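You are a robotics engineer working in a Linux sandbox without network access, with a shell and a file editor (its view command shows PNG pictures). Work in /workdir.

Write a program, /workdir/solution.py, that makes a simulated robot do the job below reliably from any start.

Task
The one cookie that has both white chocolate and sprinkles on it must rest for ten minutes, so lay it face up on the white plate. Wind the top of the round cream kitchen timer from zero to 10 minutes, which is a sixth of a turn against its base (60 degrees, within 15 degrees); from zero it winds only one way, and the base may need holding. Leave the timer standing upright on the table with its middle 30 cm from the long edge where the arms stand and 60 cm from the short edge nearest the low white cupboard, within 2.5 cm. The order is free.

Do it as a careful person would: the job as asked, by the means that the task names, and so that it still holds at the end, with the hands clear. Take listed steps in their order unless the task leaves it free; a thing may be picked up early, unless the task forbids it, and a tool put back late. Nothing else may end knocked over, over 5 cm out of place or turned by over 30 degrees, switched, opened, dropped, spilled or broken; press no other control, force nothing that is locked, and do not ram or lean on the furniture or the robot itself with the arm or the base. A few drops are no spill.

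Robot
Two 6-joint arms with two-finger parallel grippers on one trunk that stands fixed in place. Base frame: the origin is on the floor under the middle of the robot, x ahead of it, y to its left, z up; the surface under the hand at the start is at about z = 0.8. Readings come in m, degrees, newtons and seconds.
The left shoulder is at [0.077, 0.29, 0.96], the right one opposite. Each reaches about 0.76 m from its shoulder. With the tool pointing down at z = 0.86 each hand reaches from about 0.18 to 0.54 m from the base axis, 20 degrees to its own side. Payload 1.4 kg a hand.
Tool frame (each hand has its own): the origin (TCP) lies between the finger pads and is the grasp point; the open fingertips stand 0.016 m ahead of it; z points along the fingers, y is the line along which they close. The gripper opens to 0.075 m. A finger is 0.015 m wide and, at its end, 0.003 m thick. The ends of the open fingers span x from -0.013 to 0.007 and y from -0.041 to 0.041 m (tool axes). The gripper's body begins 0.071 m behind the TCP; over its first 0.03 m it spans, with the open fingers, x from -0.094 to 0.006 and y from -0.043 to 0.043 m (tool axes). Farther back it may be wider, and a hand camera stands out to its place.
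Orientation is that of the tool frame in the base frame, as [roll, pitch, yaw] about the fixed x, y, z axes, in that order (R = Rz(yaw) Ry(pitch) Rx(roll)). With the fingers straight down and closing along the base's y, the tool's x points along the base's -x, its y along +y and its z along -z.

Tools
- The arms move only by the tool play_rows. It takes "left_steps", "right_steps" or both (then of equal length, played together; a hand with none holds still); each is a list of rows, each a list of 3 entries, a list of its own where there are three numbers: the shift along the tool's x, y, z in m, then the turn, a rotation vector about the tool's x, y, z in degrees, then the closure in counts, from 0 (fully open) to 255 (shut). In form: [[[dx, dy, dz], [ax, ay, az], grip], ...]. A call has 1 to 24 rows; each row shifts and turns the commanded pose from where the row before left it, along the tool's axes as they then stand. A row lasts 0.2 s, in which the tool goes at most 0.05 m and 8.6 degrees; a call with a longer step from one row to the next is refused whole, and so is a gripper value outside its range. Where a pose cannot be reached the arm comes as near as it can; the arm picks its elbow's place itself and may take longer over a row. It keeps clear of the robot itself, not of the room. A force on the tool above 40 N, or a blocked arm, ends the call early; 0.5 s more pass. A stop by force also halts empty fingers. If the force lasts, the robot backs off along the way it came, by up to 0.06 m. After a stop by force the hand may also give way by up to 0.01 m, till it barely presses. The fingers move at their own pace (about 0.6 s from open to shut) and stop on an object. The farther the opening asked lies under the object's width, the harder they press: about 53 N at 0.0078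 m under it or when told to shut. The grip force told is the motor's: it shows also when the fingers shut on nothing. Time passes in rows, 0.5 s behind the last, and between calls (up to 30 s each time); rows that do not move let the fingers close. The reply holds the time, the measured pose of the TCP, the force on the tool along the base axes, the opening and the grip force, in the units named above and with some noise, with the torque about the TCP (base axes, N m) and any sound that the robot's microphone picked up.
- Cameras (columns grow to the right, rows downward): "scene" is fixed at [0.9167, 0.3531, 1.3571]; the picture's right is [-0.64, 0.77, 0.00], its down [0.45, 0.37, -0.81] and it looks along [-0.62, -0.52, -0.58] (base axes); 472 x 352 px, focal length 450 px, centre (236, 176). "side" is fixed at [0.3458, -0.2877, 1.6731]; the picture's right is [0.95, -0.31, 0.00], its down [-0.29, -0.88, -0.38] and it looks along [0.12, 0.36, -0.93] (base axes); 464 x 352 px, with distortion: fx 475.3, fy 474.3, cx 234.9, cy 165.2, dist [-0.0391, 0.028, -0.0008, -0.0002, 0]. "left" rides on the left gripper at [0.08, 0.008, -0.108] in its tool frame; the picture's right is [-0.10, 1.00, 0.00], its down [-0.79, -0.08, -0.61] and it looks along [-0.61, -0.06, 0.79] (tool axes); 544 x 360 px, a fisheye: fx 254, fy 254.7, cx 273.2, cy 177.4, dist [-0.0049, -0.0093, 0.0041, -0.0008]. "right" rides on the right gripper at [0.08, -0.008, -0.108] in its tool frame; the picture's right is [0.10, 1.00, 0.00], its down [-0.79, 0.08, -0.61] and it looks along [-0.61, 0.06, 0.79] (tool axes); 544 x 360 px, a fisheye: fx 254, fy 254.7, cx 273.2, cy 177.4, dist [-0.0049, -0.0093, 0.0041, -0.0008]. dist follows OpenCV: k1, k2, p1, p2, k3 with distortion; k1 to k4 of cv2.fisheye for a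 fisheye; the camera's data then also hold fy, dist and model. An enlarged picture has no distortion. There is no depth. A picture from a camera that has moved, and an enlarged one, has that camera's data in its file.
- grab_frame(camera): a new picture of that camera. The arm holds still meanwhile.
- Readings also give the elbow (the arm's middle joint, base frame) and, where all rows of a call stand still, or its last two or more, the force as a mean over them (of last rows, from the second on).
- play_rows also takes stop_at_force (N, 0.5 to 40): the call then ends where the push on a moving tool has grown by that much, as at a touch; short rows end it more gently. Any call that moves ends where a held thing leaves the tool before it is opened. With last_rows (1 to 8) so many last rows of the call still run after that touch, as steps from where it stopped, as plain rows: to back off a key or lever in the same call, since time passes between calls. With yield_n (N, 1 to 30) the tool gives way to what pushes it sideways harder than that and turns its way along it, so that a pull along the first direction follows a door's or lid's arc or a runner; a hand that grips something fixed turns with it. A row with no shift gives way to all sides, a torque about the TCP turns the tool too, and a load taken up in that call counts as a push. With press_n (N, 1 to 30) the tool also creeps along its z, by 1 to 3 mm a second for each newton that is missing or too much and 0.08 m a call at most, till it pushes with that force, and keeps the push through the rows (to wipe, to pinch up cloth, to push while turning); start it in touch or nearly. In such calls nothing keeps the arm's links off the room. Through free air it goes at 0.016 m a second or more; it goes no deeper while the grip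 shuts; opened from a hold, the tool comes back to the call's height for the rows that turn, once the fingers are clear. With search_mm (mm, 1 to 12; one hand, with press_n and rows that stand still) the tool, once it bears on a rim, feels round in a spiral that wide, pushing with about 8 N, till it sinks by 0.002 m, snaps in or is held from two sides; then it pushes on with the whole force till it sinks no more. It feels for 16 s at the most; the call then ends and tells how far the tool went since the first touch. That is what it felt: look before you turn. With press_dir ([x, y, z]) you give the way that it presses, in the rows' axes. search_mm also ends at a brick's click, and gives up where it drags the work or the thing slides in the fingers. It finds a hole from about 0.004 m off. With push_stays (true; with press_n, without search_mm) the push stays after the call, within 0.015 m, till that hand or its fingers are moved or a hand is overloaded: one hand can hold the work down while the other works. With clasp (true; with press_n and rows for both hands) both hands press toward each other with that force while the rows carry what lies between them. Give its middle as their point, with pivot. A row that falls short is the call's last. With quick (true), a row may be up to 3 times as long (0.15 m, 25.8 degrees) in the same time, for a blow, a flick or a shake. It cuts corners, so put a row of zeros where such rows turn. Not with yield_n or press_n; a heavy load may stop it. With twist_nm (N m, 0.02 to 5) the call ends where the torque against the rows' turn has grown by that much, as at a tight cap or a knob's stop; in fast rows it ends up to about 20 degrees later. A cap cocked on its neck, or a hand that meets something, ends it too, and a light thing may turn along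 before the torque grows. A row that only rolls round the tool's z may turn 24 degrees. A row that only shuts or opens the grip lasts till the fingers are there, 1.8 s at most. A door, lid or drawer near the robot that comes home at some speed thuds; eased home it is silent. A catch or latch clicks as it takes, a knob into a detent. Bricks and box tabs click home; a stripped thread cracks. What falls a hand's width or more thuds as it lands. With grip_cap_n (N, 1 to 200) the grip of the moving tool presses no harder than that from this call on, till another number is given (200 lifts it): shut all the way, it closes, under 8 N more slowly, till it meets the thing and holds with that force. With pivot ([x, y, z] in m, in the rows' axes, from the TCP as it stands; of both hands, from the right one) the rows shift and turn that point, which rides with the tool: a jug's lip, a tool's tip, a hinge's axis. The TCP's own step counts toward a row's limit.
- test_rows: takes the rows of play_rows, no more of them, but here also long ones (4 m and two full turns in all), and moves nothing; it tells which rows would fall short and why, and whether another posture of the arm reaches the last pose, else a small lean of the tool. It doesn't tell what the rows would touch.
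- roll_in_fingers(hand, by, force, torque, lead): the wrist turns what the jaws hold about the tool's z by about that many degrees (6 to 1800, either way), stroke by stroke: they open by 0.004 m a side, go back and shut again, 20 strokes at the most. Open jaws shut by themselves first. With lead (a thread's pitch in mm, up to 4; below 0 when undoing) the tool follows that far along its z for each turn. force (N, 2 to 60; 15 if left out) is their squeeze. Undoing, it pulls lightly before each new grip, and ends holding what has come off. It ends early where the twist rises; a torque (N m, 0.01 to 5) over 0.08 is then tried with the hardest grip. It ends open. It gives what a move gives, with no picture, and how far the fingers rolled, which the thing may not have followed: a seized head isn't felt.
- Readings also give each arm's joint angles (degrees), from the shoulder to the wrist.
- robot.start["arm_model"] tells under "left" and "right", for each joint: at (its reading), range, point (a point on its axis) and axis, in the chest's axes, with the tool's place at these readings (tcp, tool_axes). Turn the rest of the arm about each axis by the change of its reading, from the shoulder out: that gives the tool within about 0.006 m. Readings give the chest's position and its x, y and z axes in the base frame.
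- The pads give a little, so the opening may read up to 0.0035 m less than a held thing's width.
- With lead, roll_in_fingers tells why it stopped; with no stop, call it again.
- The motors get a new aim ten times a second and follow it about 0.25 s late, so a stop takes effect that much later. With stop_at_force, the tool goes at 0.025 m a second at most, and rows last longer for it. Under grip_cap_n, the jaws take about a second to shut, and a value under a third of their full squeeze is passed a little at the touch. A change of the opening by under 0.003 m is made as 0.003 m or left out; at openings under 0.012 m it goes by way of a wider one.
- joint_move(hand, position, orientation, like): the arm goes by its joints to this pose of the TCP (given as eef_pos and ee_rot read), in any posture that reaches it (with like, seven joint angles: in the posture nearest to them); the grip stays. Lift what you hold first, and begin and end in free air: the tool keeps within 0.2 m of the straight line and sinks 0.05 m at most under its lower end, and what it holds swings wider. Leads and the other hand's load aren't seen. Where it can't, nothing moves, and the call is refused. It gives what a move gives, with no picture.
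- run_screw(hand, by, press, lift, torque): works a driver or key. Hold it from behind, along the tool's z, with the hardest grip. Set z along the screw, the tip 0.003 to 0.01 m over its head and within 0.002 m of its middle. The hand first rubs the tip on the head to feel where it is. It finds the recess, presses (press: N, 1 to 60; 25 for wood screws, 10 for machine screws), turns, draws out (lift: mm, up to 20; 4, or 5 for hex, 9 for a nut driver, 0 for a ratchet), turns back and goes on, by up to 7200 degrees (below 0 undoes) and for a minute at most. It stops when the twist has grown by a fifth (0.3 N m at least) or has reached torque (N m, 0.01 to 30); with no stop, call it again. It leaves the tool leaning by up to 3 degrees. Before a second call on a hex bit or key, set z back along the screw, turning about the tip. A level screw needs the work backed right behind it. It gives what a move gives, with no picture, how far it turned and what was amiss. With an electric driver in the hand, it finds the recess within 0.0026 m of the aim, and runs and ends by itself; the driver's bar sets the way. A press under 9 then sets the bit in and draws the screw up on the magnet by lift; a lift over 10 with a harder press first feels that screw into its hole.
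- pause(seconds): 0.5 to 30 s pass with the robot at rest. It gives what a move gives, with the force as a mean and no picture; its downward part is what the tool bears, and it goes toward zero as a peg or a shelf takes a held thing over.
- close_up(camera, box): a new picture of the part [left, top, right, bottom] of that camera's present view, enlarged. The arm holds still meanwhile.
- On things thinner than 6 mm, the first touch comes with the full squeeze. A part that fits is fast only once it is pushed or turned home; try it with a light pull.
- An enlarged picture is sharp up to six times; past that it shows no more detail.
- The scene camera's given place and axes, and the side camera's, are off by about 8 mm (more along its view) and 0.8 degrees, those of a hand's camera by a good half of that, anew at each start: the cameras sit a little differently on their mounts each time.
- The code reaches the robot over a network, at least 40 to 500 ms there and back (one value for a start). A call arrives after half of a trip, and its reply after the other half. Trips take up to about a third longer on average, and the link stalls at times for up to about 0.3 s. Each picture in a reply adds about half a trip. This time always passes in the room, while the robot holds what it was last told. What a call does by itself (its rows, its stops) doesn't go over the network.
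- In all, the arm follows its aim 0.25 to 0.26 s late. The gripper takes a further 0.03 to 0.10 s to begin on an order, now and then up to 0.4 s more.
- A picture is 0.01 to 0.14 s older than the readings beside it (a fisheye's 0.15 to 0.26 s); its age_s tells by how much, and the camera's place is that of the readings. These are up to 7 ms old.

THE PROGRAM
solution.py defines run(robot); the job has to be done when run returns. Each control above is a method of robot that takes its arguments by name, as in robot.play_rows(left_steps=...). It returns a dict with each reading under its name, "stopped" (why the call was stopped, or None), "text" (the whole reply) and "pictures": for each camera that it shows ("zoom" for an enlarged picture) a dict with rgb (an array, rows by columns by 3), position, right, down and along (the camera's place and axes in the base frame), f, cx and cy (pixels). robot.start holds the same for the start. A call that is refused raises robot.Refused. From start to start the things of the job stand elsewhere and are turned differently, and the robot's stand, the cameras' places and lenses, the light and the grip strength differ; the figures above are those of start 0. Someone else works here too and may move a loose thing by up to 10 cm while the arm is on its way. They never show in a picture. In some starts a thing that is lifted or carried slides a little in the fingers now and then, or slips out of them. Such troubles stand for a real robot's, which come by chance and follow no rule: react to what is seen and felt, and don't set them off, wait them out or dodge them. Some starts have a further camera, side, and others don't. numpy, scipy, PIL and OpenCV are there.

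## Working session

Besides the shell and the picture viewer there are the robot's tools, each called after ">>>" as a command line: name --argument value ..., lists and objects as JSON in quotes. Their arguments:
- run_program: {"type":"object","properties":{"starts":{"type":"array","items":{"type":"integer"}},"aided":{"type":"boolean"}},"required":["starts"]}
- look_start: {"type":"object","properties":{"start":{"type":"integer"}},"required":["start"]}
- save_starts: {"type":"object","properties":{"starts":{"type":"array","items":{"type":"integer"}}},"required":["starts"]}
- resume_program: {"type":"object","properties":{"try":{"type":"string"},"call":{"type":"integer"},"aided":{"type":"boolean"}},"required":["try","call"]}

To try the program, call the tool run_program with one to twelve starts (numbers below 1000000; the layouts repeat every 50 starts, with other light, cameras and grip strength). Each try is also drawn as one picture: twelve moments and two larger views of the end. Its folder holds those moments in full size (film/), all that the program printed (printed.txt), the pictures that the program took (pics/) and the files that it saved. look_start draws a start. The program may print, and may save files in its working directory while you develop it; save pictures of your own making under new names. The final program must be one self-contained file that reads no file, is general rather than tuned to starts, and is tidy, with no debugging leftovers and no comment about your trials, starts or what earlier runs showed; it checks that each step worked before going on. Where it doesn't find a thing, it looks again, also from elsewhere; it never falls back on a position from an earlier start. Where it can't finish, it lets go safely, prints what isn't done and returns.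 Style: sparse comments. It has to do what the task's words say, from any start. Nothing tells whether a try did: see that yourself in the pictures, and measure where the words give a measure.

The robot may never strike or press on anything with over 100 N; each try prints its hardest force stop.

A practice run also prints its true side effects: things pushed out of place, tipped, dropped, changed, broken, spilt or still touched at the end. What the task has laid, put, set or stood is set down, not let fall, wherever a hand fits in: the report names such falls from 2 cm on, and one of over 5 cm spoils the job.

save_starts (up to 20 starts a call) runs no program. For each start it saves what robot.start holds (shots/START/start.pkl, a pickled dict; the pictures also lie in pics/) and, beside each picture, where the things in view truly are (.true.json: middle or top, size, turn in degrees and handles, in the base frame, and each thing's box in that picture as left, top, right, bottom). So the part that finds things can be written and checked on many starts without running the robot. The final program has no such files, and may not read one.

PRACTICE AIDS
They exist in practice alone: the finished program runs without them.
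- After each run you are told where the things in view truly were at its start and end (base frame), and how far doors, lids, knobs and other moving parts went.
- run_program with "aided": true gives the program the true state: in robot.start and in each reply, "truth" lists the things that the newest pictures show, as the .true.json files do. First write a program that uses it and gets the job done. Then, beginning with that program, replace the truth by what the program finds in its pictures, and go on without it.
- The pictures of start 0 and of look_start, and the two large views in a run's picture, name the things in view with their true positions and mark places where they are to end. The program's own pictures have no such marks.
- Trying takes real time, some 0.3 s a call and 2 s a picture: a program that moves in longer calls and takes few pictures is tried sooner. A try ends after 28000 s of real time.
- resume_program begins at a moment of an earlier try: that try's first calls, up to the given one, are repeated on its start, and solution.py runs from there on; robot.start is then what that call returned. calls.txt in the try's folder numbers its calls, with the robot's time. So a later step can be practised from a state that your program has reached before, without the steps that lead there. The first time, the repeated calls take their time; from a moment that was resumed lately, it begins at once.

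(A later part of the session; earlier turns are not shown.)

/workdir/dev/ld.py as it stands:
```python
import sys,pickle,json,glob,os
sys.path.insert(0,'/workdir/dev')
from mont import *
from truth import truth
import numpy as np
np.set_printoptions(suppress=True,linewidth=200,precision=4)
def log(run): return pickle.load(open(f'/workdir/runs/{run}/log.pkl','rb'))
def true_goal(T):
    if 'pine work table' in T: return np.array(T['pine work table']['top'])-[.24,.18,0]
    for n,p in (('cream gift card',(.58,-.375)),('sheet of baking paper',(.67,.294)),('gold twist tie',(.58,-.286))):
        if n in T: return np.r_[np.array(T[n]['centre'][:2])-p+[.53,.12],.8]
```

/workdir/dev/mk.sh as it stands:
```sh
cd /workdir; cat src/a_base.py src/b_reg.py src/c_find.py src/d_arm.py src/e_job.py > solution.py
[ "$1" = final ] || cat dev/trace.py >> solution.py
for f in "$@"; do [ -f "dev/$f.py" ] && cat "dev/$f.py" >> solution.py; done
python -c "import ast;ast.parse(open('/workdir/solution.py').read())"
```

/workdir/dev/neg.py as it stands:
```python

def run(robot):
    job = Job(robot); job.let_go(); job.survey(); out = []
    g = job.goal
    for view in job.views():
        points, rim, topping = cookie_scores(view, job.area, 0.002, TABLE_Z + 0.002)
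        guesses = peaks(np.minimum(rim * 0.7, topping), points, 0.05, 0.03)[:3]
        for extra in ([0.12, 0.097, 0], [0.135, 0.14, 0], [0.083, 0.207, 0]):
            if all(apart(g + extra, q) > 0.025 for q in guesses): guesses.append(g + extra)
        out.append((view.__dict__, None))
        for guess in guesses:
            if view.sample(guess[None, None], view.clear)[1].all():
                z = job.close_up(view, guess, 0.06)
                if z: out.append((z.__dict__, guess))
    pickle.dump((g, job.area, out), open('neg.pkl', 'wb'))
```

```bash
cd /workdir && cat src/a_base.py src/d_arm.py; cat dev/trace.py; cat dev/vw.py; cat dev/t_ck4.py
```

```text
"""Lays the sprinkled cookie on the plate, stands the timer at its place and winds it to ten minutes."""
import collections
import contextlib
import copy
import itertools
import math

import cv2
import numpy as np
from scipy.optimize import least_squares, minimize
from scipy.spatial.transform import Rotation

UP = np.array([0.0, 0.0, 1.0])
TABLE_Z = 0.8
STAND_REACH = 0.176
CELL = 0.0015


def unit(v):
    return v / np.linalg.norm(v, axis=-1, keepdims=True)


def turn(rotvec):
    return Rotation.from_rotvec(rotvec).as_matrix()


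def rotvec(R):
    return Rotation.from_matrix(R).as_rotvec()


def wrap(degrees):
    return (degrees + 180) % 360 - 180


def toward(degrees):
    a = np.radians(degrees)
    return np.stack([np.cos(a), np.sin(a), np.zeros_like(a)], -1)


def azimuth(v):
    return np.degrees(np.arctan2(v[..., 1], v[..., 0]))


def apart(a, b):
    return np.linalg.norm((a - b)[..., :2], axis=-1)


def blur(image, sigma):
    return cv2.GaussianBlur(image, (0, 0), sigma)


def grid(x0, x1, y0, y1, step, z):
    x, y = np.meshgrid(np.arange(x0, x1, step), np.arange(y0, y1, step), indexing='ij')
    return np.stack([x, y, np.full_like(x, z)], -1)


def tool_axes(heading, tilt):
    """Fingers closing level, leaning from straight down toward the heading (degrees)."""
    return Rotation.from_euler('yz', [-tilt, heading], degrees=True).as_matrix() @ np.diag([-1.0, 1.0, -1.0])


class View:
    """A picture with its camera. `clear` is 1 where the robot does not hide the room."""

    def __init__(self, pic, camera):
        self.camera, self.rgb = camera, pic['rgb']
        self.clear = np.ones(self.rgb.shape[:2], np.float32)
        self.pos = np.array(pic['position'], float)
        self.pivot = self.pos
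        u, _, vt = np.linalg.svd(np.array([pic['right'], pic['down'], pic['along']], float).T)
        self.R = self.given_R = u @ vt
        self.f = np.array([pic['f'], pic.get('fy', pic['f'])], float)
        self.centre = np.array([pic['cx'], pic['cy']]) - 0.5
        self.model = pic.get('model')
        self.dist = np.array(pic.get('dist', []), float)

    def moved(self, error):
        """The view turned by error[:3] about its pivot and shifted by error[3:]."""
        view, Q = copy.copy(self), turn(error[:3])
        view.R, view.pivot = Q @ self.R, self.pivot + error[3:]
        view.pos = view.pivot + Q @ (self.pos - self.pivot)
        return view

    def project(self, points):
        q = (points - self.pos) @ self.R
        r = np.maximum(np.hypot(q[..., 0], q[..., 1]), 1e-9)
        angle = np.arctan2(r, q[..., 2])
        if self.model == 'fisheye':
            ok, out = angle < 1.1, angle * np.polyval(np.r_[self.dist[::-1], 1], angle ** 2)
        else:
            ok, out = angle < 0.9, np.tan(np.minimum(angle, 0.9))
            if self.model:
                out = out * np.polyval(np.r_[self.dist[[4, 1, 0]], 1], out ** 2)
        return np.where(ok[..., None], q[..., :2] * (out / r)[..., None] * self.f + self.centre, -1e4)

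    def sample(self, points, image):
        """The image's values at these points of the room, and how far each is in clear view."""
        px = self.project(points).astype(np.float32)
        flat = px.reshape(-1, px.shape[-2], 2)
        values = cv2.remap(image, flat, None, cv2.INTER_LINEAR, borderMode=cv2.BORDER_REPLICATE)
        seen = cv2.remap(self.clear, flat, None, cv2.INTER_LINEAR) > 0.99
        return values.reshape(px.shape[:-1] + image.shape[2:]), seen.reshape(px.shape[:-1])

    def land(self, rays):
        """Where rays, given in the camera's axes, meet the table."""
        d = rays @ self.R.T
        return self.pos + d * ((TABLE_Z - self.pos[2]) / np.minimum(d[:, 2], -1e-3))[:, None]

    def blurriness(self, points):
        """The length of a pixel on a level surface at these points."""
        ray = points - self.pos
        return (ray ** 2).sum(-1) / (abs(ray[..., 2]) * self.f[0] + 1e-6)


class Blocked(Exception):
    """A step cannot be done as things stand."""


class Setback(Exception):
    """A step went wrong, and can be tried again after a new look."""


OPEN, STEP_DOWN = 0.075, 0.005
STIFFNESS = np.array([80, 80, 80, 14, 10, 10])  # of the joints, in N m per radian
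FINGERTIPS = np.array([[0.005, -0.039, 0.016], [0.005, 0.039, 0.016]])

# The open hand as balls: x, y, z in the tool's frame and the radius, in mm.
HAND = np.array([(x, side * y, z, r) for side in (-1, 1) for x, y, z, r in (
    (-1, 39, 10, 7), (-6, 42, -4, 10), (-12, 48, -20, 15), (-15, 55, -48, 20), (-45, 52, -48, 22), (-80, 40, -68, 22),
    (-45, 15, -100, 45))] + [(-45, 0, -155, 35), (-110, 0, -180, 45), (40, 0, -110, 22), (85, 0, -126, 16)]) / 1000


def clearance(pos, R, things):
    """The least gap from the open hand to these cylinders (foot, radius, height), or from its camera to the table."""
    balls = pos + HAND[:, :3] @ R.T
    gaps = [np.hypot((apart(balls, foot) - radius).clip(0), (balls[:, 2] - TABLE_Z - height).clip(0)) - HAND[:, 3]
            for foot, radius, height in things]
    return np.min(gaps, initial=balls[-1, 2] - TABLE_Z - HAND[-1, 3])


class Arm:
    """Moves in true poses: the read ones, corrected by joint offsets that are learnt from the hand's pictures."""

    def __init__(self, robot, side):
        self.robot, self.side, self.sign = robot, side, 1 if side == 'left' else -1
        model, chest = robot.start['arm_model'][side], np.array(robot.start['chest position'])
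        points, axes = chest + model['point'], np.array(model['axis'])
        self.limits = np.array(model['range'])[[1, 3, 4, 5, 6]]
        self.foot, self.shoulder_out = np.r_[points[0, :2], points[1, 2]], apart(points[1], points[0])
        upper, fore = points[3] - points[1], points[4] - points[3]
        self.upper, self.fore = np.linalg.norm(upper), np.linalg.norm(fore)
        self.crook = model['at'][3] - math.degrees(math.acos(unit(upper) @ unit(fore)))
        wrist = points[6] + axes[6] * ((points[5] - points[6]) @ axes[6])
        self.link = np.linalg.norm(wrist - points[4])
        self.wrist = np.array(model['tool_axes']) @ (wrist - chest - model['tcp'])
        self.grip, self.mount, self.clear = 0, np.zeros(3), None
        self.samples, self.offsets, self.rest = [], np.zeros(6), np.zeros(6)
        self.read(robot.start)

    def read(self, reply):
        self.read_pos = np.array(reply[self.side + '_eef_pos'])
        self.read_R = Rotation.from_euler('xyz', reply[self.side + '_ee_rot'], degrees=True).as_matrix()
        self.opening, self.squeeze = reply[self.side + '_opening'], reply[self.side + '_finger_force']

    def posture(self, pos, R):
        """The room to the nearest limit (degrees, or 2.5 mm of reach), and how each joint would move this pose."""
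        wrist = pos + R @ self.wrist
        out = toward(azimuth(wrist - self.foot))
        across, z = np.cross(UP, out), R[:, 2]
        pitch = math.atan2(-z[2], z @ out)
        shoulder = self.foot + out * self.shoulder_out
        knuckle = wrist - self.link * (math.cos(pitch) * out - math.sin(pitch) * UP)
        span = knuckle - shoulder
        cosine = (span @ span - self.upper ** 2 - self.fore ** 2) / (2 * self.upper * self.fore)
        bend = math.acos(np.clip(cosine, -1, 1))
        lean = math.atan2(span @ out, span[2]) - math.atan2(self.fore * math.sin(bend),
                                                            self.upper + self.fore * math.cos(bend))
        elbow = shoulder + self.upper * (math.sin(lean) * out + math.cos(lean) * UP)
        swivel = -math.sin(pitch) * out - math.cos(pitch) * UP
        roll = math.atan2(R[:, 0] @ np.cross(z, swivel), R[:, 0] @ swivel)
        angles = np.degrees([lean, bend, pitch - lean - bend, math.asin(z @ across), roll])
        angles += [0, self.crook, 90 - self.crook, 90, 0]
        spare = self.upper + self.fore - np.linalg.norm(span)
        room = min(*(angles - self.limits[:, 0]), *(self.limits[:, 1] - angles), spare / 0.0025)
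        axes = np.array([UP, across, across, across, swivel, z])
        levers = pos - np.array([self.foot, shoulder, elbow, knuckle, wrist, wrist])
        return room, np.hstack([axes, np.cross(axes, levers)]).T

    def room(self, pos, R):
        return self.posture(pos - self.rest[3:], R)[0]

    def levers(self):
        return self.posture(self.read_pos, self.read_R)[1]

    def learn(self, levers, error):
        self.samples.append((levers, error))
        self.offsets, rests = fit_offsets(self.samples)
        self.rest = rests[-1]

    def error(self):
        return self.levers() @ self.offsets + self.rest

    def pose(self):
        error = self.error()
        return self.read_pos + error[3:], turn(error[:3]) @ self.read_R

    def play(self, rows, **options):
        for first in range(0, len(rows), 24):
            reply = self.robot.play_rows(**{self.side + '_steps': rows[first:first + 24]}, **options)
            self.read(reply)
            if reply['stopped']:
                raise Setback(f'the {self.side} arm was stopped: {reply["stopped"]}')

    def as_read(self, pos, R):
        """What the readings are when the hand is truly in this pose."""
        error = self.error()
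        for _ in range(4):
            error = self.posture(pos - error[3:], turn(-error[:3]) @ R)[1] @ self.offsets + self.rest
        return pos - error[3:], turn(-error[:3]) @ R

    def rows(self, pos, R, new_pos, new_R, step, spin):
        shift, twist = new_pos - pos, rotvec(R.T @ new_R)
        n = math.ceil(max(3, np.linalg.norm(shift) / step, math.degrees(np.linalg.norm(twist)) / spin))
        return [[(shift / n @ R @ turn(twist * k / n)).tolist(), np.degrees(twist / n).tolist(), self.grip]
                for k in range(n)]

    def move(self, pos, R, step=0.04, spin=7.0):
        """Adds the way from the present pose to the command, so a push or a sag is kept up."""
        self.play(self.rows(self.read_pos, self.read_R, *self.as_read(pos, R), step, spin))

    def bear_down(self, path):
        """Follows poses, each with a downward force, by aiming as far beyond them as the soft joints give way."""
        aims = [(self.read_pos, self.read_R)]
        for pos, R, force in path:
            pos, R = self.as_read(pos, R)
            levers = self.posture(pos, R)[1]
            bends = -force * levers[5] / STIFFNESS
            bends /= max(np.linalg.norm(levers[3:] @ bends) / 0.085, 1)  # farther off, the arm counts as blocked
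            for _ in range(8):
                give = self.posture(pos, R)[1] @ bends / 8
                pos, R = pos + give[3:], turn(give[:3]) @ R
            aims.append((pos, R))
        self.play([row for a, b in zip(aims, aims[1:]) for row in self.rows(*a, *b, 0.01, 4)])

    def settle(self, pos, R, within=0.002, **pace):
        """Moves there and makes up for what friction in the joints has held back."""
        for _ in range(4):
            now, now_R = self.pose()
            if np.linalg.norm(pos - now) < within and np.linalg.norm(rotvec(R @ now_R.T)) < within / 0.08:
                break
            self.move(pos, R, **pace)

    def shift(self, by, step=0.01):
        pos, R = self.pose()
        self.move(pos + by, R, step)

    def glide(self, pos, R):
        """Moves in short legs, each of which makes up for the sag of the last."""
        start, start_R = self.pose()
        twist = rotvec(R @ start_R.T)
        legs = math.ceil(max(apart(pos, start) / 0.06, np.linalg.norm(twist) / 0.6, 1))
        for part in np.arange(1, legs + 1) / legs:
            self.move(start + (pos - start) * part, turn(twist * part) @ start_R, 0.015, 6)

    def touch_down(self, pos, R):
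        """Lowers the hand to about this pose, till it is borne, and eases the push again."""
        held, sliding = 0.0, False
        for _ in range(24):
            before, before_R = self.pose()
            if before[2] < pos[2] - 0.012:
                return
            if held and sliding:
                self.move(before - UP * STEP_DOWN, before_R)
            else:
                self.move(np.r_[pos[:2], before[2] - STEP_DOWN], R)
            sunk = before[2] - self.pose()[0][2]
            held = held + STEP_DOWN - sunk if sunk < 0.4 * STEP_DOWN else 0.0
            sliding |= sunk > 0.7 * STEP_DOWN
            expected = sliding and before[2] < pos[2] + 0.004
            if held > (0.006 if expected else 0.018):  # joint friction alone can hold the hand for a while
                return self.shift(UP * held)

    def fingers(self, opening, cap=200):
        self.grip = int(np.clip(255 * (1 - opening / OPEN), 0, 255))
        self.play([[[0, 0, 0], [0, 0, 0], self.grip]] * (1 if opening else 4), grip_cap_n=cap)

    def pinch(self, widest, narrowest):
        """Feels its way in by millimetres till the fingers just hold, as shutting under a cap overshoots."""
        for width in np.arange(widest, narrowest, -0.001):
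            self.fingers(width + 0.007)
            self.fingers(width + 0.003)
            self.fingers(self.opening - 0.0023)  # made as 3 mm, so jaws that stop short don't bite again
            if self.squeeze > 2.5:
                break

    def holding(self):
        return self.squeeze > 1.5 and self.opening > 0.04

    def park(self):
        """Goes up and back, out of the scene camera's way."""
        home = np.array([0.21, 0.38 * self.sign, 0.97])
        pos, R = self.pose()
        if pos[2] < TABLE_Z + 0.09:
            self.move(np.r_[pos[:2] - 0.03 * R[:2, 2], TABLE_Z + 0.11], R, 0.02)
        if np.linalg.norm(pos - home) > 0.04:
            self.move(home, tool_axes(0, 0))

    def picture(self):
        self.read(self.robot.pause(seconds=0.5))
        view = View(self.robot.grab_frame(camera=self.side)['pictures'][self.side], self.side)
        view.pivot, view.tool, view.levers = self.read_pos, self.read_R, self.levers()
        return view

    def mounted(self, view):
        view.pos, view.clear = view.pos + view.tool @ self.mount, self.clear
        return view

    def find_mount(self, views):
        """Finds how the camera sits on the hand from the fingertips, which are dark in all its pictures."""
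        view = views[0]
        red = np.max([v.rgb[..., 0] for v in views], 0)
        dark = (red < 0.6 * np.percentile(red[:len(red) // 2], 60)).astype(np.uint8)
        self.clear = cv2.erode(1 - dark, np.ones((7, 7))).astype(np.float32)
        tips = view.pivot + FINGERTIPS @ view.tool.T
        middle, level = view.project(tips).mean(0).astype(int)
        parts = cv2.connectedComponents(dark[level - 60:level + 100])[1]
        seen = []
        for left in (middle - 120, middle):
            part = parts[:, left:left + 120]
            rows, columns = np.nonzero(part == np.bincount(part[110:].ravel(), minlength=2)[1:].argmax() + 1)
            if len(rows):
                seen.append([left + columns[rows <= rows.min() + 1].mean(), level - 60.5 + rows.min()])
        if len(seen) == 2:
            fit = least_squares(lambda m: np.r_[(view.project(tips - view.tool @ m) - seen).ravel(), m * 50],
                                np.zeros(3), x_scale=0.001)
            if fit.cost < 8:
                self.mount = fit.x


import pickle, time, functools, traceback
LOG, LINES = [], []
class Rec:
    def __init__(self, robot):
        self._r = robot; self.start = robot.start; self.Refused = robot.Refused; self.t = 0; LOG.append(('start', {}, robot.start))
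    def __getattr__(self, name):
        f = getattr(self._r, name)
        def g(**kw):
            r = f(**kw); LOG.append((name, kw, r)); CLOCK[0] = r.get('time_s', CLOCK[0])
            if r.get('heard'): LINES.append('HEARD %s' % r['heard']); print('heard', r['heard'], len(LOG) - 1)
            return r
        return g
CLOCK = [0]; DEPTH = [0]; VIEWS = {}
def _s(x):
    if isinstance(x, View): return 'V%d' % _keep(x)
    if isinstance(x, Arm): return x.side
    if isinstance(x, Way): return 'W(%s c%.1f %s h%.0f t%.0f)' % (x.arm.side, x.cost, _s(x.spot), x.heading, x.tilt)
    if isinstance(x, np.ndarray) and x.shape == (3, 3): return 'R(h%.1f t%.1f r%.1f)' % (azimuth(x[:, 1]) - 90, math.degrees(math.acos(-x[2, 2])), math.degrees(math.asin(x[2, 1])))
    if isinstance(x, np.ndarray): return str((x * 1000).round(1).tolist()) if x.size < 7 else 'arr'
    if isinstance(x, (float, np.floating)): return '%.3f' % x
    if isinstance(x, (list, tuple)): return '(' + ' '.join(_s(y) for y in x[:6]) + ')'
    return 'f' if callable(x) else str(x)
def _keep(v):
    VIEWS.setdefault(id(v), (len(VIEWS), v)); return VIEWS[id(v)][0]
def _trace(owner, name, post=None):
    f = owner[name] if isinstance(owner, dict) else getattr(owner, name)
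    @functools.wraps(f)
    def g(*a, **k):
        at = len(LINES); LINES.append('%3d %5.1f %s%s(%s)' % (len(LOG), CLOCK[0], '  ' * DEPTH[0], name, ', '.join(_s(x) for x in a if not isinstance(x, Job)))); DEPTH[0] += 1
        try:
            r = f(*a, **k); LINES[at] += ('' if r is None else ' -> ' + _s(r)) + (' ' + post(*a) if post else ''); return r
        except Exception as e:
            LINES[at] += ' !! %r' % e; raise
        finally: DEPTH[0] -= 1
    if isinstance(owner, dict): owner[name] = g
    else: setattr(owner, name, g)
_pose = lambda a, *_: '@ %s o%.1f/%.1f f%s' % (_s(a.pose()), a.opening * 1000, a.squeeze, LOG[-1][2].get(a.side + '_wrist_force'))
for _n in ('move', 'fingers', 'bear_down'): _trace(Arm, _n, _pose)
for _n in ('settle', 'glide', 'touch_down', 'park', 'pinch'): _trace(Arm, _n)
_trace(Arm, 'find_mount', lambda a, v: _s(a.mount))
_trace(Job, 'survey', lambda j: 'goal %s offs %s' % (_s(j.goal), [np.degrees(a.offsets).round(1).tolist() for a in j.arms]))
_trace(Job, 'read_dial', lambda j: 'zero %s wound %s' % (j.zero, j.wound))
_trace(Job, 'look', lambda j, a: 'err ' + _s(a.error()[3:]) + ' rest ' + _s(a.rest[3:]) + ' n%d' % len(a.samples))
for _n in ('meet_timer', 'sight_timer', 'find_timer', 'find_plate', 'sight_cookie', 'find_cookie', 'find_things', 'take_cookie', 'range_cookie', 'slide_cookie', 'take_timer', 'carry_timer', 'lay_cookie', 'twist_dial', 'wind'): _trace(Job, _n)
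for _n in ('fit_timer', 'find_mark'): _trace(globals(), _n)
_run = run
def run(robot):
    try: _run(Rec(robot))
    finally:
        open('trace.txt', 'w').write('\n'.join(LINES) + '\n')
        pickle.dump(LOG, open('log.pkl', 'wb')); pickle.dump({k: v.__dict__ for k, v in VIEWS.values()}, open('views.pkl', 'wb'))
import sys; sys.path.insert(0,'/workdir/dev')
from ld import *
exec(''.join(open(f'/workdir/src/{n}.py').read() for n in ('a_base','b_reg','c_find','d_arm','e_job')))
def views(run):
    out={}
    for k,d in pickle.load(open(f'/workdir/runs/{run}/views.pkl','rb')).items():
        v=View.__new__(View); v.__dict__.update(d); out[k]=v
    return out
def zooms(run): return [(k,r['pictures']['zoom']) for k,(n,kw,r) in enumerate(log(run)) if n=='close_up']
class Replay:
    class Refused(Exception): pass
    def __init__(s,L): s.L=L; s.k=0; s.start=L[0][2]
    def __getattr__(s,name):
        def f(**kw):
            s.k+=1; assert s.L[s.k][0]==name,(s.k,name,s.L[s.k][0]); return s.L[s.k][2]
        return f
def surveyed(run):
    got={}
    te=globals()['table_corner']
    def spy(views,*a): got['views']=views; return te(views,*a)
    globals()['table_corner']=spy
    L=log(run)
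    if run.startswith('012'): L=[L[k] for k in (0,10,11,13,14,15,16,17,2,3,5,6,7,8,9,18)]
    else: L=L[:1]+L[3:]
    j=Job(Replay(L))
    try: j.survey()
    except Setback as e: print(e)
    globals()['table_corner']=te
    return j,got['views']
def top(v,area=(0.05,.92,-.62,.62),step=.002):
    c,seen=v.sample(grid(*area,step,TABLE_Z),v.rgb); return (c*seen[...,None])[::-1,::-1]
exec(open('/workdir/dev/vw.py').read())
import re
ims=[]
for arg in sys.argv[1:]:
  run,ks=arg.split(':'); ks=[int(k) for k in ks.split(',')]
  L=log(run); V=views(run)
  for line in open(f'runs/{run}/trace.txt'):
    m=re.match(r'\s*(\d+)\s+\S+\s+sight_cookie\(V(\d+), (\[.*?\]), (\S+)\)(?: -> (\[.*\]))?',line)
    if m and int(m[2]) in ks and L[int(m[1])][0]=='close_up':
        k=int(m[1]); v=V[int(m[2])]; z=View(L[k][2]['pictures']['zoom'],v.camera); z.pos,z.R=v.pos,v.R@v.given_R.T@z.R
        im=z.rgb.copy(); g=np.array(eval(m[3]))/1000; r=np.array(eval(m[5] or '[0,0,0]'))/1000
        for c,col in ((g,(0,255,0)),(r,(255,0,0))):
            for h in (0.004,):
                p=z.project(c+0.027*toward(np.arange(0,360,10.))+UP*h)
                for q in p: cv2.circle(im,tuple(int(a) for a in q),2,col,-1)
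        im=cv2.resize(im,(400,int(400*im.shape[0]/im.shape[1])))[:400]
        ims.append(lab(im,run+' V'+m[2]))
save('view/ck.png',mont(ims,4))
```

```bash
cd /workdir && cat src/b_reg.py; ls runs | tail -30; ls dev
```

```text
# The arms and cameras are read some degrees wrong, so pictures are tied together by the table's grain.

SHEET = grid(0.10, 0.92, -0.60, 0.60, CELL, TABLE_Z)


def grain(view):
    """The table top's fine pattern as seen from straight above, and a weight for each cell."""
    shade, seen = view.sample(SHEET, np.log(view.rgb[..., 1:].astype(np.float32).mean(-1) + 8))
    coarse = view.blurriness(SHEET)
    mask = (seen & (coarse < 0.006)).astype(np.float32)

    def smooth(image, sigma):
        return blur(image * mask, sigma) / (blur(mask, sigma) + 1e-4)

    fine = smooth(shade, 0.9) - smooth(shade, 4)
    fine /= np.sqrt(smooth(fine ** 2, 5)) + 0.003
    return fine * mask, mask / (1 + (coarse / CELL) ** 2).astype(np.float32)


def match_patches(a, b, reach, stride=20):
    """Places that look alike in two grains: the points in a, those in b, and how firmly each pair holds."""
    half = np.array([14, 24])
    shared = np.ones(SHEET.shape[:2], bool)
    for _, weight in (a, b):
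        shared &= cv2.blur((weight > 0).astype(np.float32), (49, 29)) > 0.8
    found = []
    for i, j in itertools.product(*(range(h + reach, n - h - reach, stride) for h, n in zip(half, shared.shape))):
        if not shared[i, j]:
            continue
        (i0, j0), (i1, j1) = (i, j) - half, (i, j) + half + 1
        score = cv2.matchTemplate(b[0][i0 - reach:i1 + reach, j0 - reach:j1 + reach], a[0][i0:i1, j0:j1],
                                  cv2.TM_CCOEFF_NORMED)
        u, v = np.unravel_index(score.argmax(), score.shape)
        if score[u, v] < 0.45 or min(u, v) == 0 or max(u, v) == 2 * reach:
            continue
        w = score[u - 1:u + 2, v - 1:v + 2].astype(float)
        cross = (w[0, 2] + w[2, 0] - w[2, 2] - w[0, 0]) / 4
        curve = np.array([[2 * w[1, 1] - w[0, 1] - w[2, 1], cross], [cross, 2 * w[1, 1] - w[1, 0] - w[1, 2]]])
        if np.linalg.det(curve) > 1e-6:
            step = np.clip(np.linalg.solve(curve, [w[2, 1] - w[0, 1], w[1, 2] - w[1, 0]]) / 2, -1, 1)
            shift = np.r_[step + (u - reach, v - reach), 0] * CELL
            firmness = np.linalg.cholesky(curve / (1.05 - w[1, 1])).T * 3 / CELL
            found.append((SHEET[i, j], SHEET[i, j] + shift, firmness))
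    return [np.array(column) for column in zip(*found)]


def rays_to(view, points):
    return (points - view.pos) @ view.R


def misfit(a, b, firmness):
    return np.einsum('nij,nj->ni', firmness, (a - b)[:, :2])


def tolerant(errors, scale):
    """Residuals whose squares sum to a Cauchy loss, so that false matches count for little."""
    size = (errors ** 2).sum(1) / scale ** 2 + 1e-12
    return (errors * np.sqrt(np.log1p(size) / size)[:, None]).ravel()


def register(view, pattern, error, reaches, spread):
    """The error of a view's pose that lays its grain on the pattern, and how many patches then agree."""
    agree = 0
    for reach in reaches:
        now = view.moved(error)
        found = match_patches(grain(now), pattern, reach)
        if not found:
            break
        rays = rays_to(now, found[0])

        def errors(e):
            return misfit(view.moved(e).land(rays), *found[1:])

        for scale in (reach, reach / 3, 1):
            error = least_squares(lambda e: np.r_[tolerant(errors(e), scale), e / spread], error,
                                  x_scale=spread, ftol=1e-4).x
        agree = int((np.linalg.norm(errors(error), axis=1) < 2).sum())
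    return error, agree


def spread_of(degrees, metres):
    return np.repeat([math.radians(degrees), metres], 3)


def fit_offsets(samples):
    """The joint offsets that best explain these errors of the tool's pose, and what they leave of each."""
    weight = 1 / spread_of(0.3, 0.002)
    rows = np.vstack([levers * weight[:, None] for levers, _ in samples] + [np.eye(6) / math.radians(3)])
    wanted = np.concatenate([error * weight for _, error in samples] + [np.zeros(6)])
    offsets = np.linalg.lstsq(rows, wanted, rcond=None)[0]
    return offsets, np.array([error - levers @ offsets for levers, error in samples])


def rough_fits(views, scene):
    """Those of one hand's views that can be laid on the scene camera's picture, each with its error."""
    pattern, spread = grain(scene), spread_of(4, 0.006)
    starts = [np.r_[UP * yaw, toward(azimuth(scene.R[:, 2])) * shift]
              for yaw in np.radians([-7, -3.5, 0, 3.5, 7]) for shift in (-0.03, 0, 0.03)]
    error, _, best = max(((*register(view, pattern, start, (26,), spread), view)
                          for view in views[:2] for start in starts), key=lambda trial: trial[1])
    offsets = fit_offsets([(best.levers, np.r_[error[:3], 0, 0, 0])])[0]
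    fits = [register(view, pattern, error + (view.levers - best.levers) @ offsets, (16, 8), spread) for view in views]
    return [(view, error) for view, (error, agree) in zip(views, fits) if agree >= 20]


def adjust(views, errors, prior):
    """Refines the errors of all views at once, by the patches that any two of them share."""
    for reach in (12, 5):
        now = [v.moved(e) for v, e in zip(views, errors)]
        grains = [grain(v) for v in now]
        ties = []
        for i, j in itertools.combinations(range(len(views)), 2):
            found = match_patches(grains[i], grains[j], reach, 26)
            if found:
                ties.append((i, rays_to(now[i], found[0]), j, rays_to(now[j], found[1]), found[2]))
        height = sum(v.pos[2] - TABLE_Z for v in now)

        def residuals(x, scale):
            x = x.reshape(-1, 6)
            posed = [v.moved(e) for v, e in zip(views, x)]
            gaps = np.concatenate([misfit(posed[i].land(a), posed[j].land(b), w) for i, a, j, b, w in ties])
            return np.r_[tolerant(gaps * height / sum(v.pos[2] - TABLE_Z for v in posed), scale), prior(x)]

        for scale in (reach / 3, 1) if ties else ():
            fit = least_squares(residuals, np.ravel(errors), args=(scale,), x_scale=0.01, ftol=1e-4)
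            errors = fit.x.reshape(-1, 6)
    return errors


def mosaic(views):
    grains = [grain(v) for v in views]
    weight = sum(w for _, w in grains)
    return sum(g * w for g, w in grains) / (weight + 1e-6), weight
057_start84
057_start85
057_start86
057_start87
057_start88
057_start89
063_start105
063_start108
063_start111
063_start113
063_start115
063_start165
063_start173
063_start176
063_start180
063_start203
063_start209
063_start212
064_start101
064_start105
064_start152
064_start173
064_start178
064_start209
064_start212
064_start35
064_start65
064_start71
064_start78
064_start88
arm0.py
base.py
ds.py
e1.py
e2.py
e2b.py
e3.py
e4.py
e5.py
fitbox.py
ld.py
mk.sh
mkres.py
mont.py
neg.py
raw.py
rec.py
reg.py
res.py
showL.py
steps.py
strips.pkl
sv
t_bd.py
t_cal.py
t_ck.py
t_ck2.py
t_ck3.py
t_ck4.py
t_ck5.py
t_ck6.py
t_ck7.py
t_cmd.py
t_creep.py
t_ed.py
t_ed10.py
t_ed11.py
t_ed12.py
t_ed2.py
t_ed3.py
t_ed4.py
t_ed5.py
t_ed6.py
t_ed7.py
t_ed8.py
t_ed9.py
t_f1.py
t_f2.py
t_f3.py
t_j.py
t_j2.py
t_k.py
t_k2.py
t_mv.py
t_mv2.py
t_pl.py
t_plan.py
t_rd.py
t_reach.py
t_reg.py
t_rg.py
t_rg2.py
t_sq.py
t_sv.py
t_sv10.py
t_sv11.py
t_sv12.py
t_sv9.py
t_td.py
t_tm.py
t_tm2.py
t_tm3.py
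t_tw.py
trace.py
truth.py
v1.py
v2.py
v3.py
v4.py
var.py
vw.py
x1.py
x2.py
x3.py
x4.py
x5.py
x6.py
x7.py
y1.py
y2.py
z1.py
z2.py
z3.py
```

```bash
cd /workdir && sed -i 's/    job = Job(robot); job.let_go()/    robot = Rec(robot); job = Job(robot); job.let_go()/' dev/neg.py && sh dev/mk.sh neg && tail -20 solution.py
```

```text
def run(robot):
    try: _run(Rec(robot))
    finally:
        open('trace.txt', 'w').write('\n'.join(LINES) + '\n')
        pickle.dump(LOG, open('log.pkl', 'wb')); pickle.dump({k: v.__dict__ for k, v in VIEWS.values()}, open('views.pkl', 'wb'))

def run(robot):
    robot = Rec(robot); job = Job(robot); job.let_go(); job.survey(); out = []
    g = job.goal
    for view in job.views():
        points, rim, topping = cookie_scores(view, job.area, 0.002, TABLE_Z + 0.002)
        guesses = peaks(np.minimum(rim * 0.7, topping), points, 0.05, 0.03)[:3]
        for extra in ([0.12, 0.097, 0], [0.135, 0.14, 0], [0.083, 0.207, 0]):
            if all(apart(g + extra, q) > 0.025 for q in guesses): guesses.append(g + extra)
        out.append((view.__dict__, None))
        for guess in guesses:
            if view.sample(guess[None, None], view.clear)[1].all():
                z = job.close_up(view, guess, 0.06)
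                if z: out.append((z.__dict__, guess))
    pickle.dump((g, job.area, out), open('neg.pkl', 'wb'))
```

>>> run_program --starts '[212]'

```text
start 212: the program ran to its end; ended at 145 s after 74 calls; force stops 0; side effects: none; picture: runs/065_start212/film.png
truly, at the start (base frame, m): sprinkled dipped cookie middle [0.424, -0.104, 0.804], turned -99.0 degrees; side plate middle [0.695, -0.188, 0.81], turned 89.0 degrees; dial middle [0.568, 0.002, 0.848], turned to 0.0 degrees (shut 0.0, open 355.0); kitchen timer middle [0.568, 0.002, 0.817], turned -54.0 degrees; pine work table top [0.82, 0.3, 0.8], turned -90.0 degrees; bent silver twist tie middle [0.477, -0.337, 0.801]; small glass bowl of sprinkles middle [0.663, 0.327, 0.815], turned -90.0 degrees; small steel spoon middle [0.706, 0.174, 0.805], turned -102.0 degrees
truly, at the end (base frame, m): sprinkled dipped cookie middle [0.424, -0.104, 0.804], turned -99.0 degrees; side plate middle [0.695, -0.188, 0.81], turned 89.0 degrees; dial middle [0.568, 0.002, 0.848], turned to 0.0 degrees (shut 0.0, open 355.0); kitchen timer middle [0.568, 0.002, 0.817], turned -54.0 degrees; pine work table top [0.82, 0.3, 0.8], turned -90.0 degrees; bent silver twist tie middle [0.477, -0.337, 0.801]; cream gift card middle [0.63, -0.375, 0.8], turned -4.0 degrees
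truly, parts that move: dial turns from 0 (shut) to 355 (open) degrees: 0 at the start, 0 to 0 on the way, 0 at the end
```

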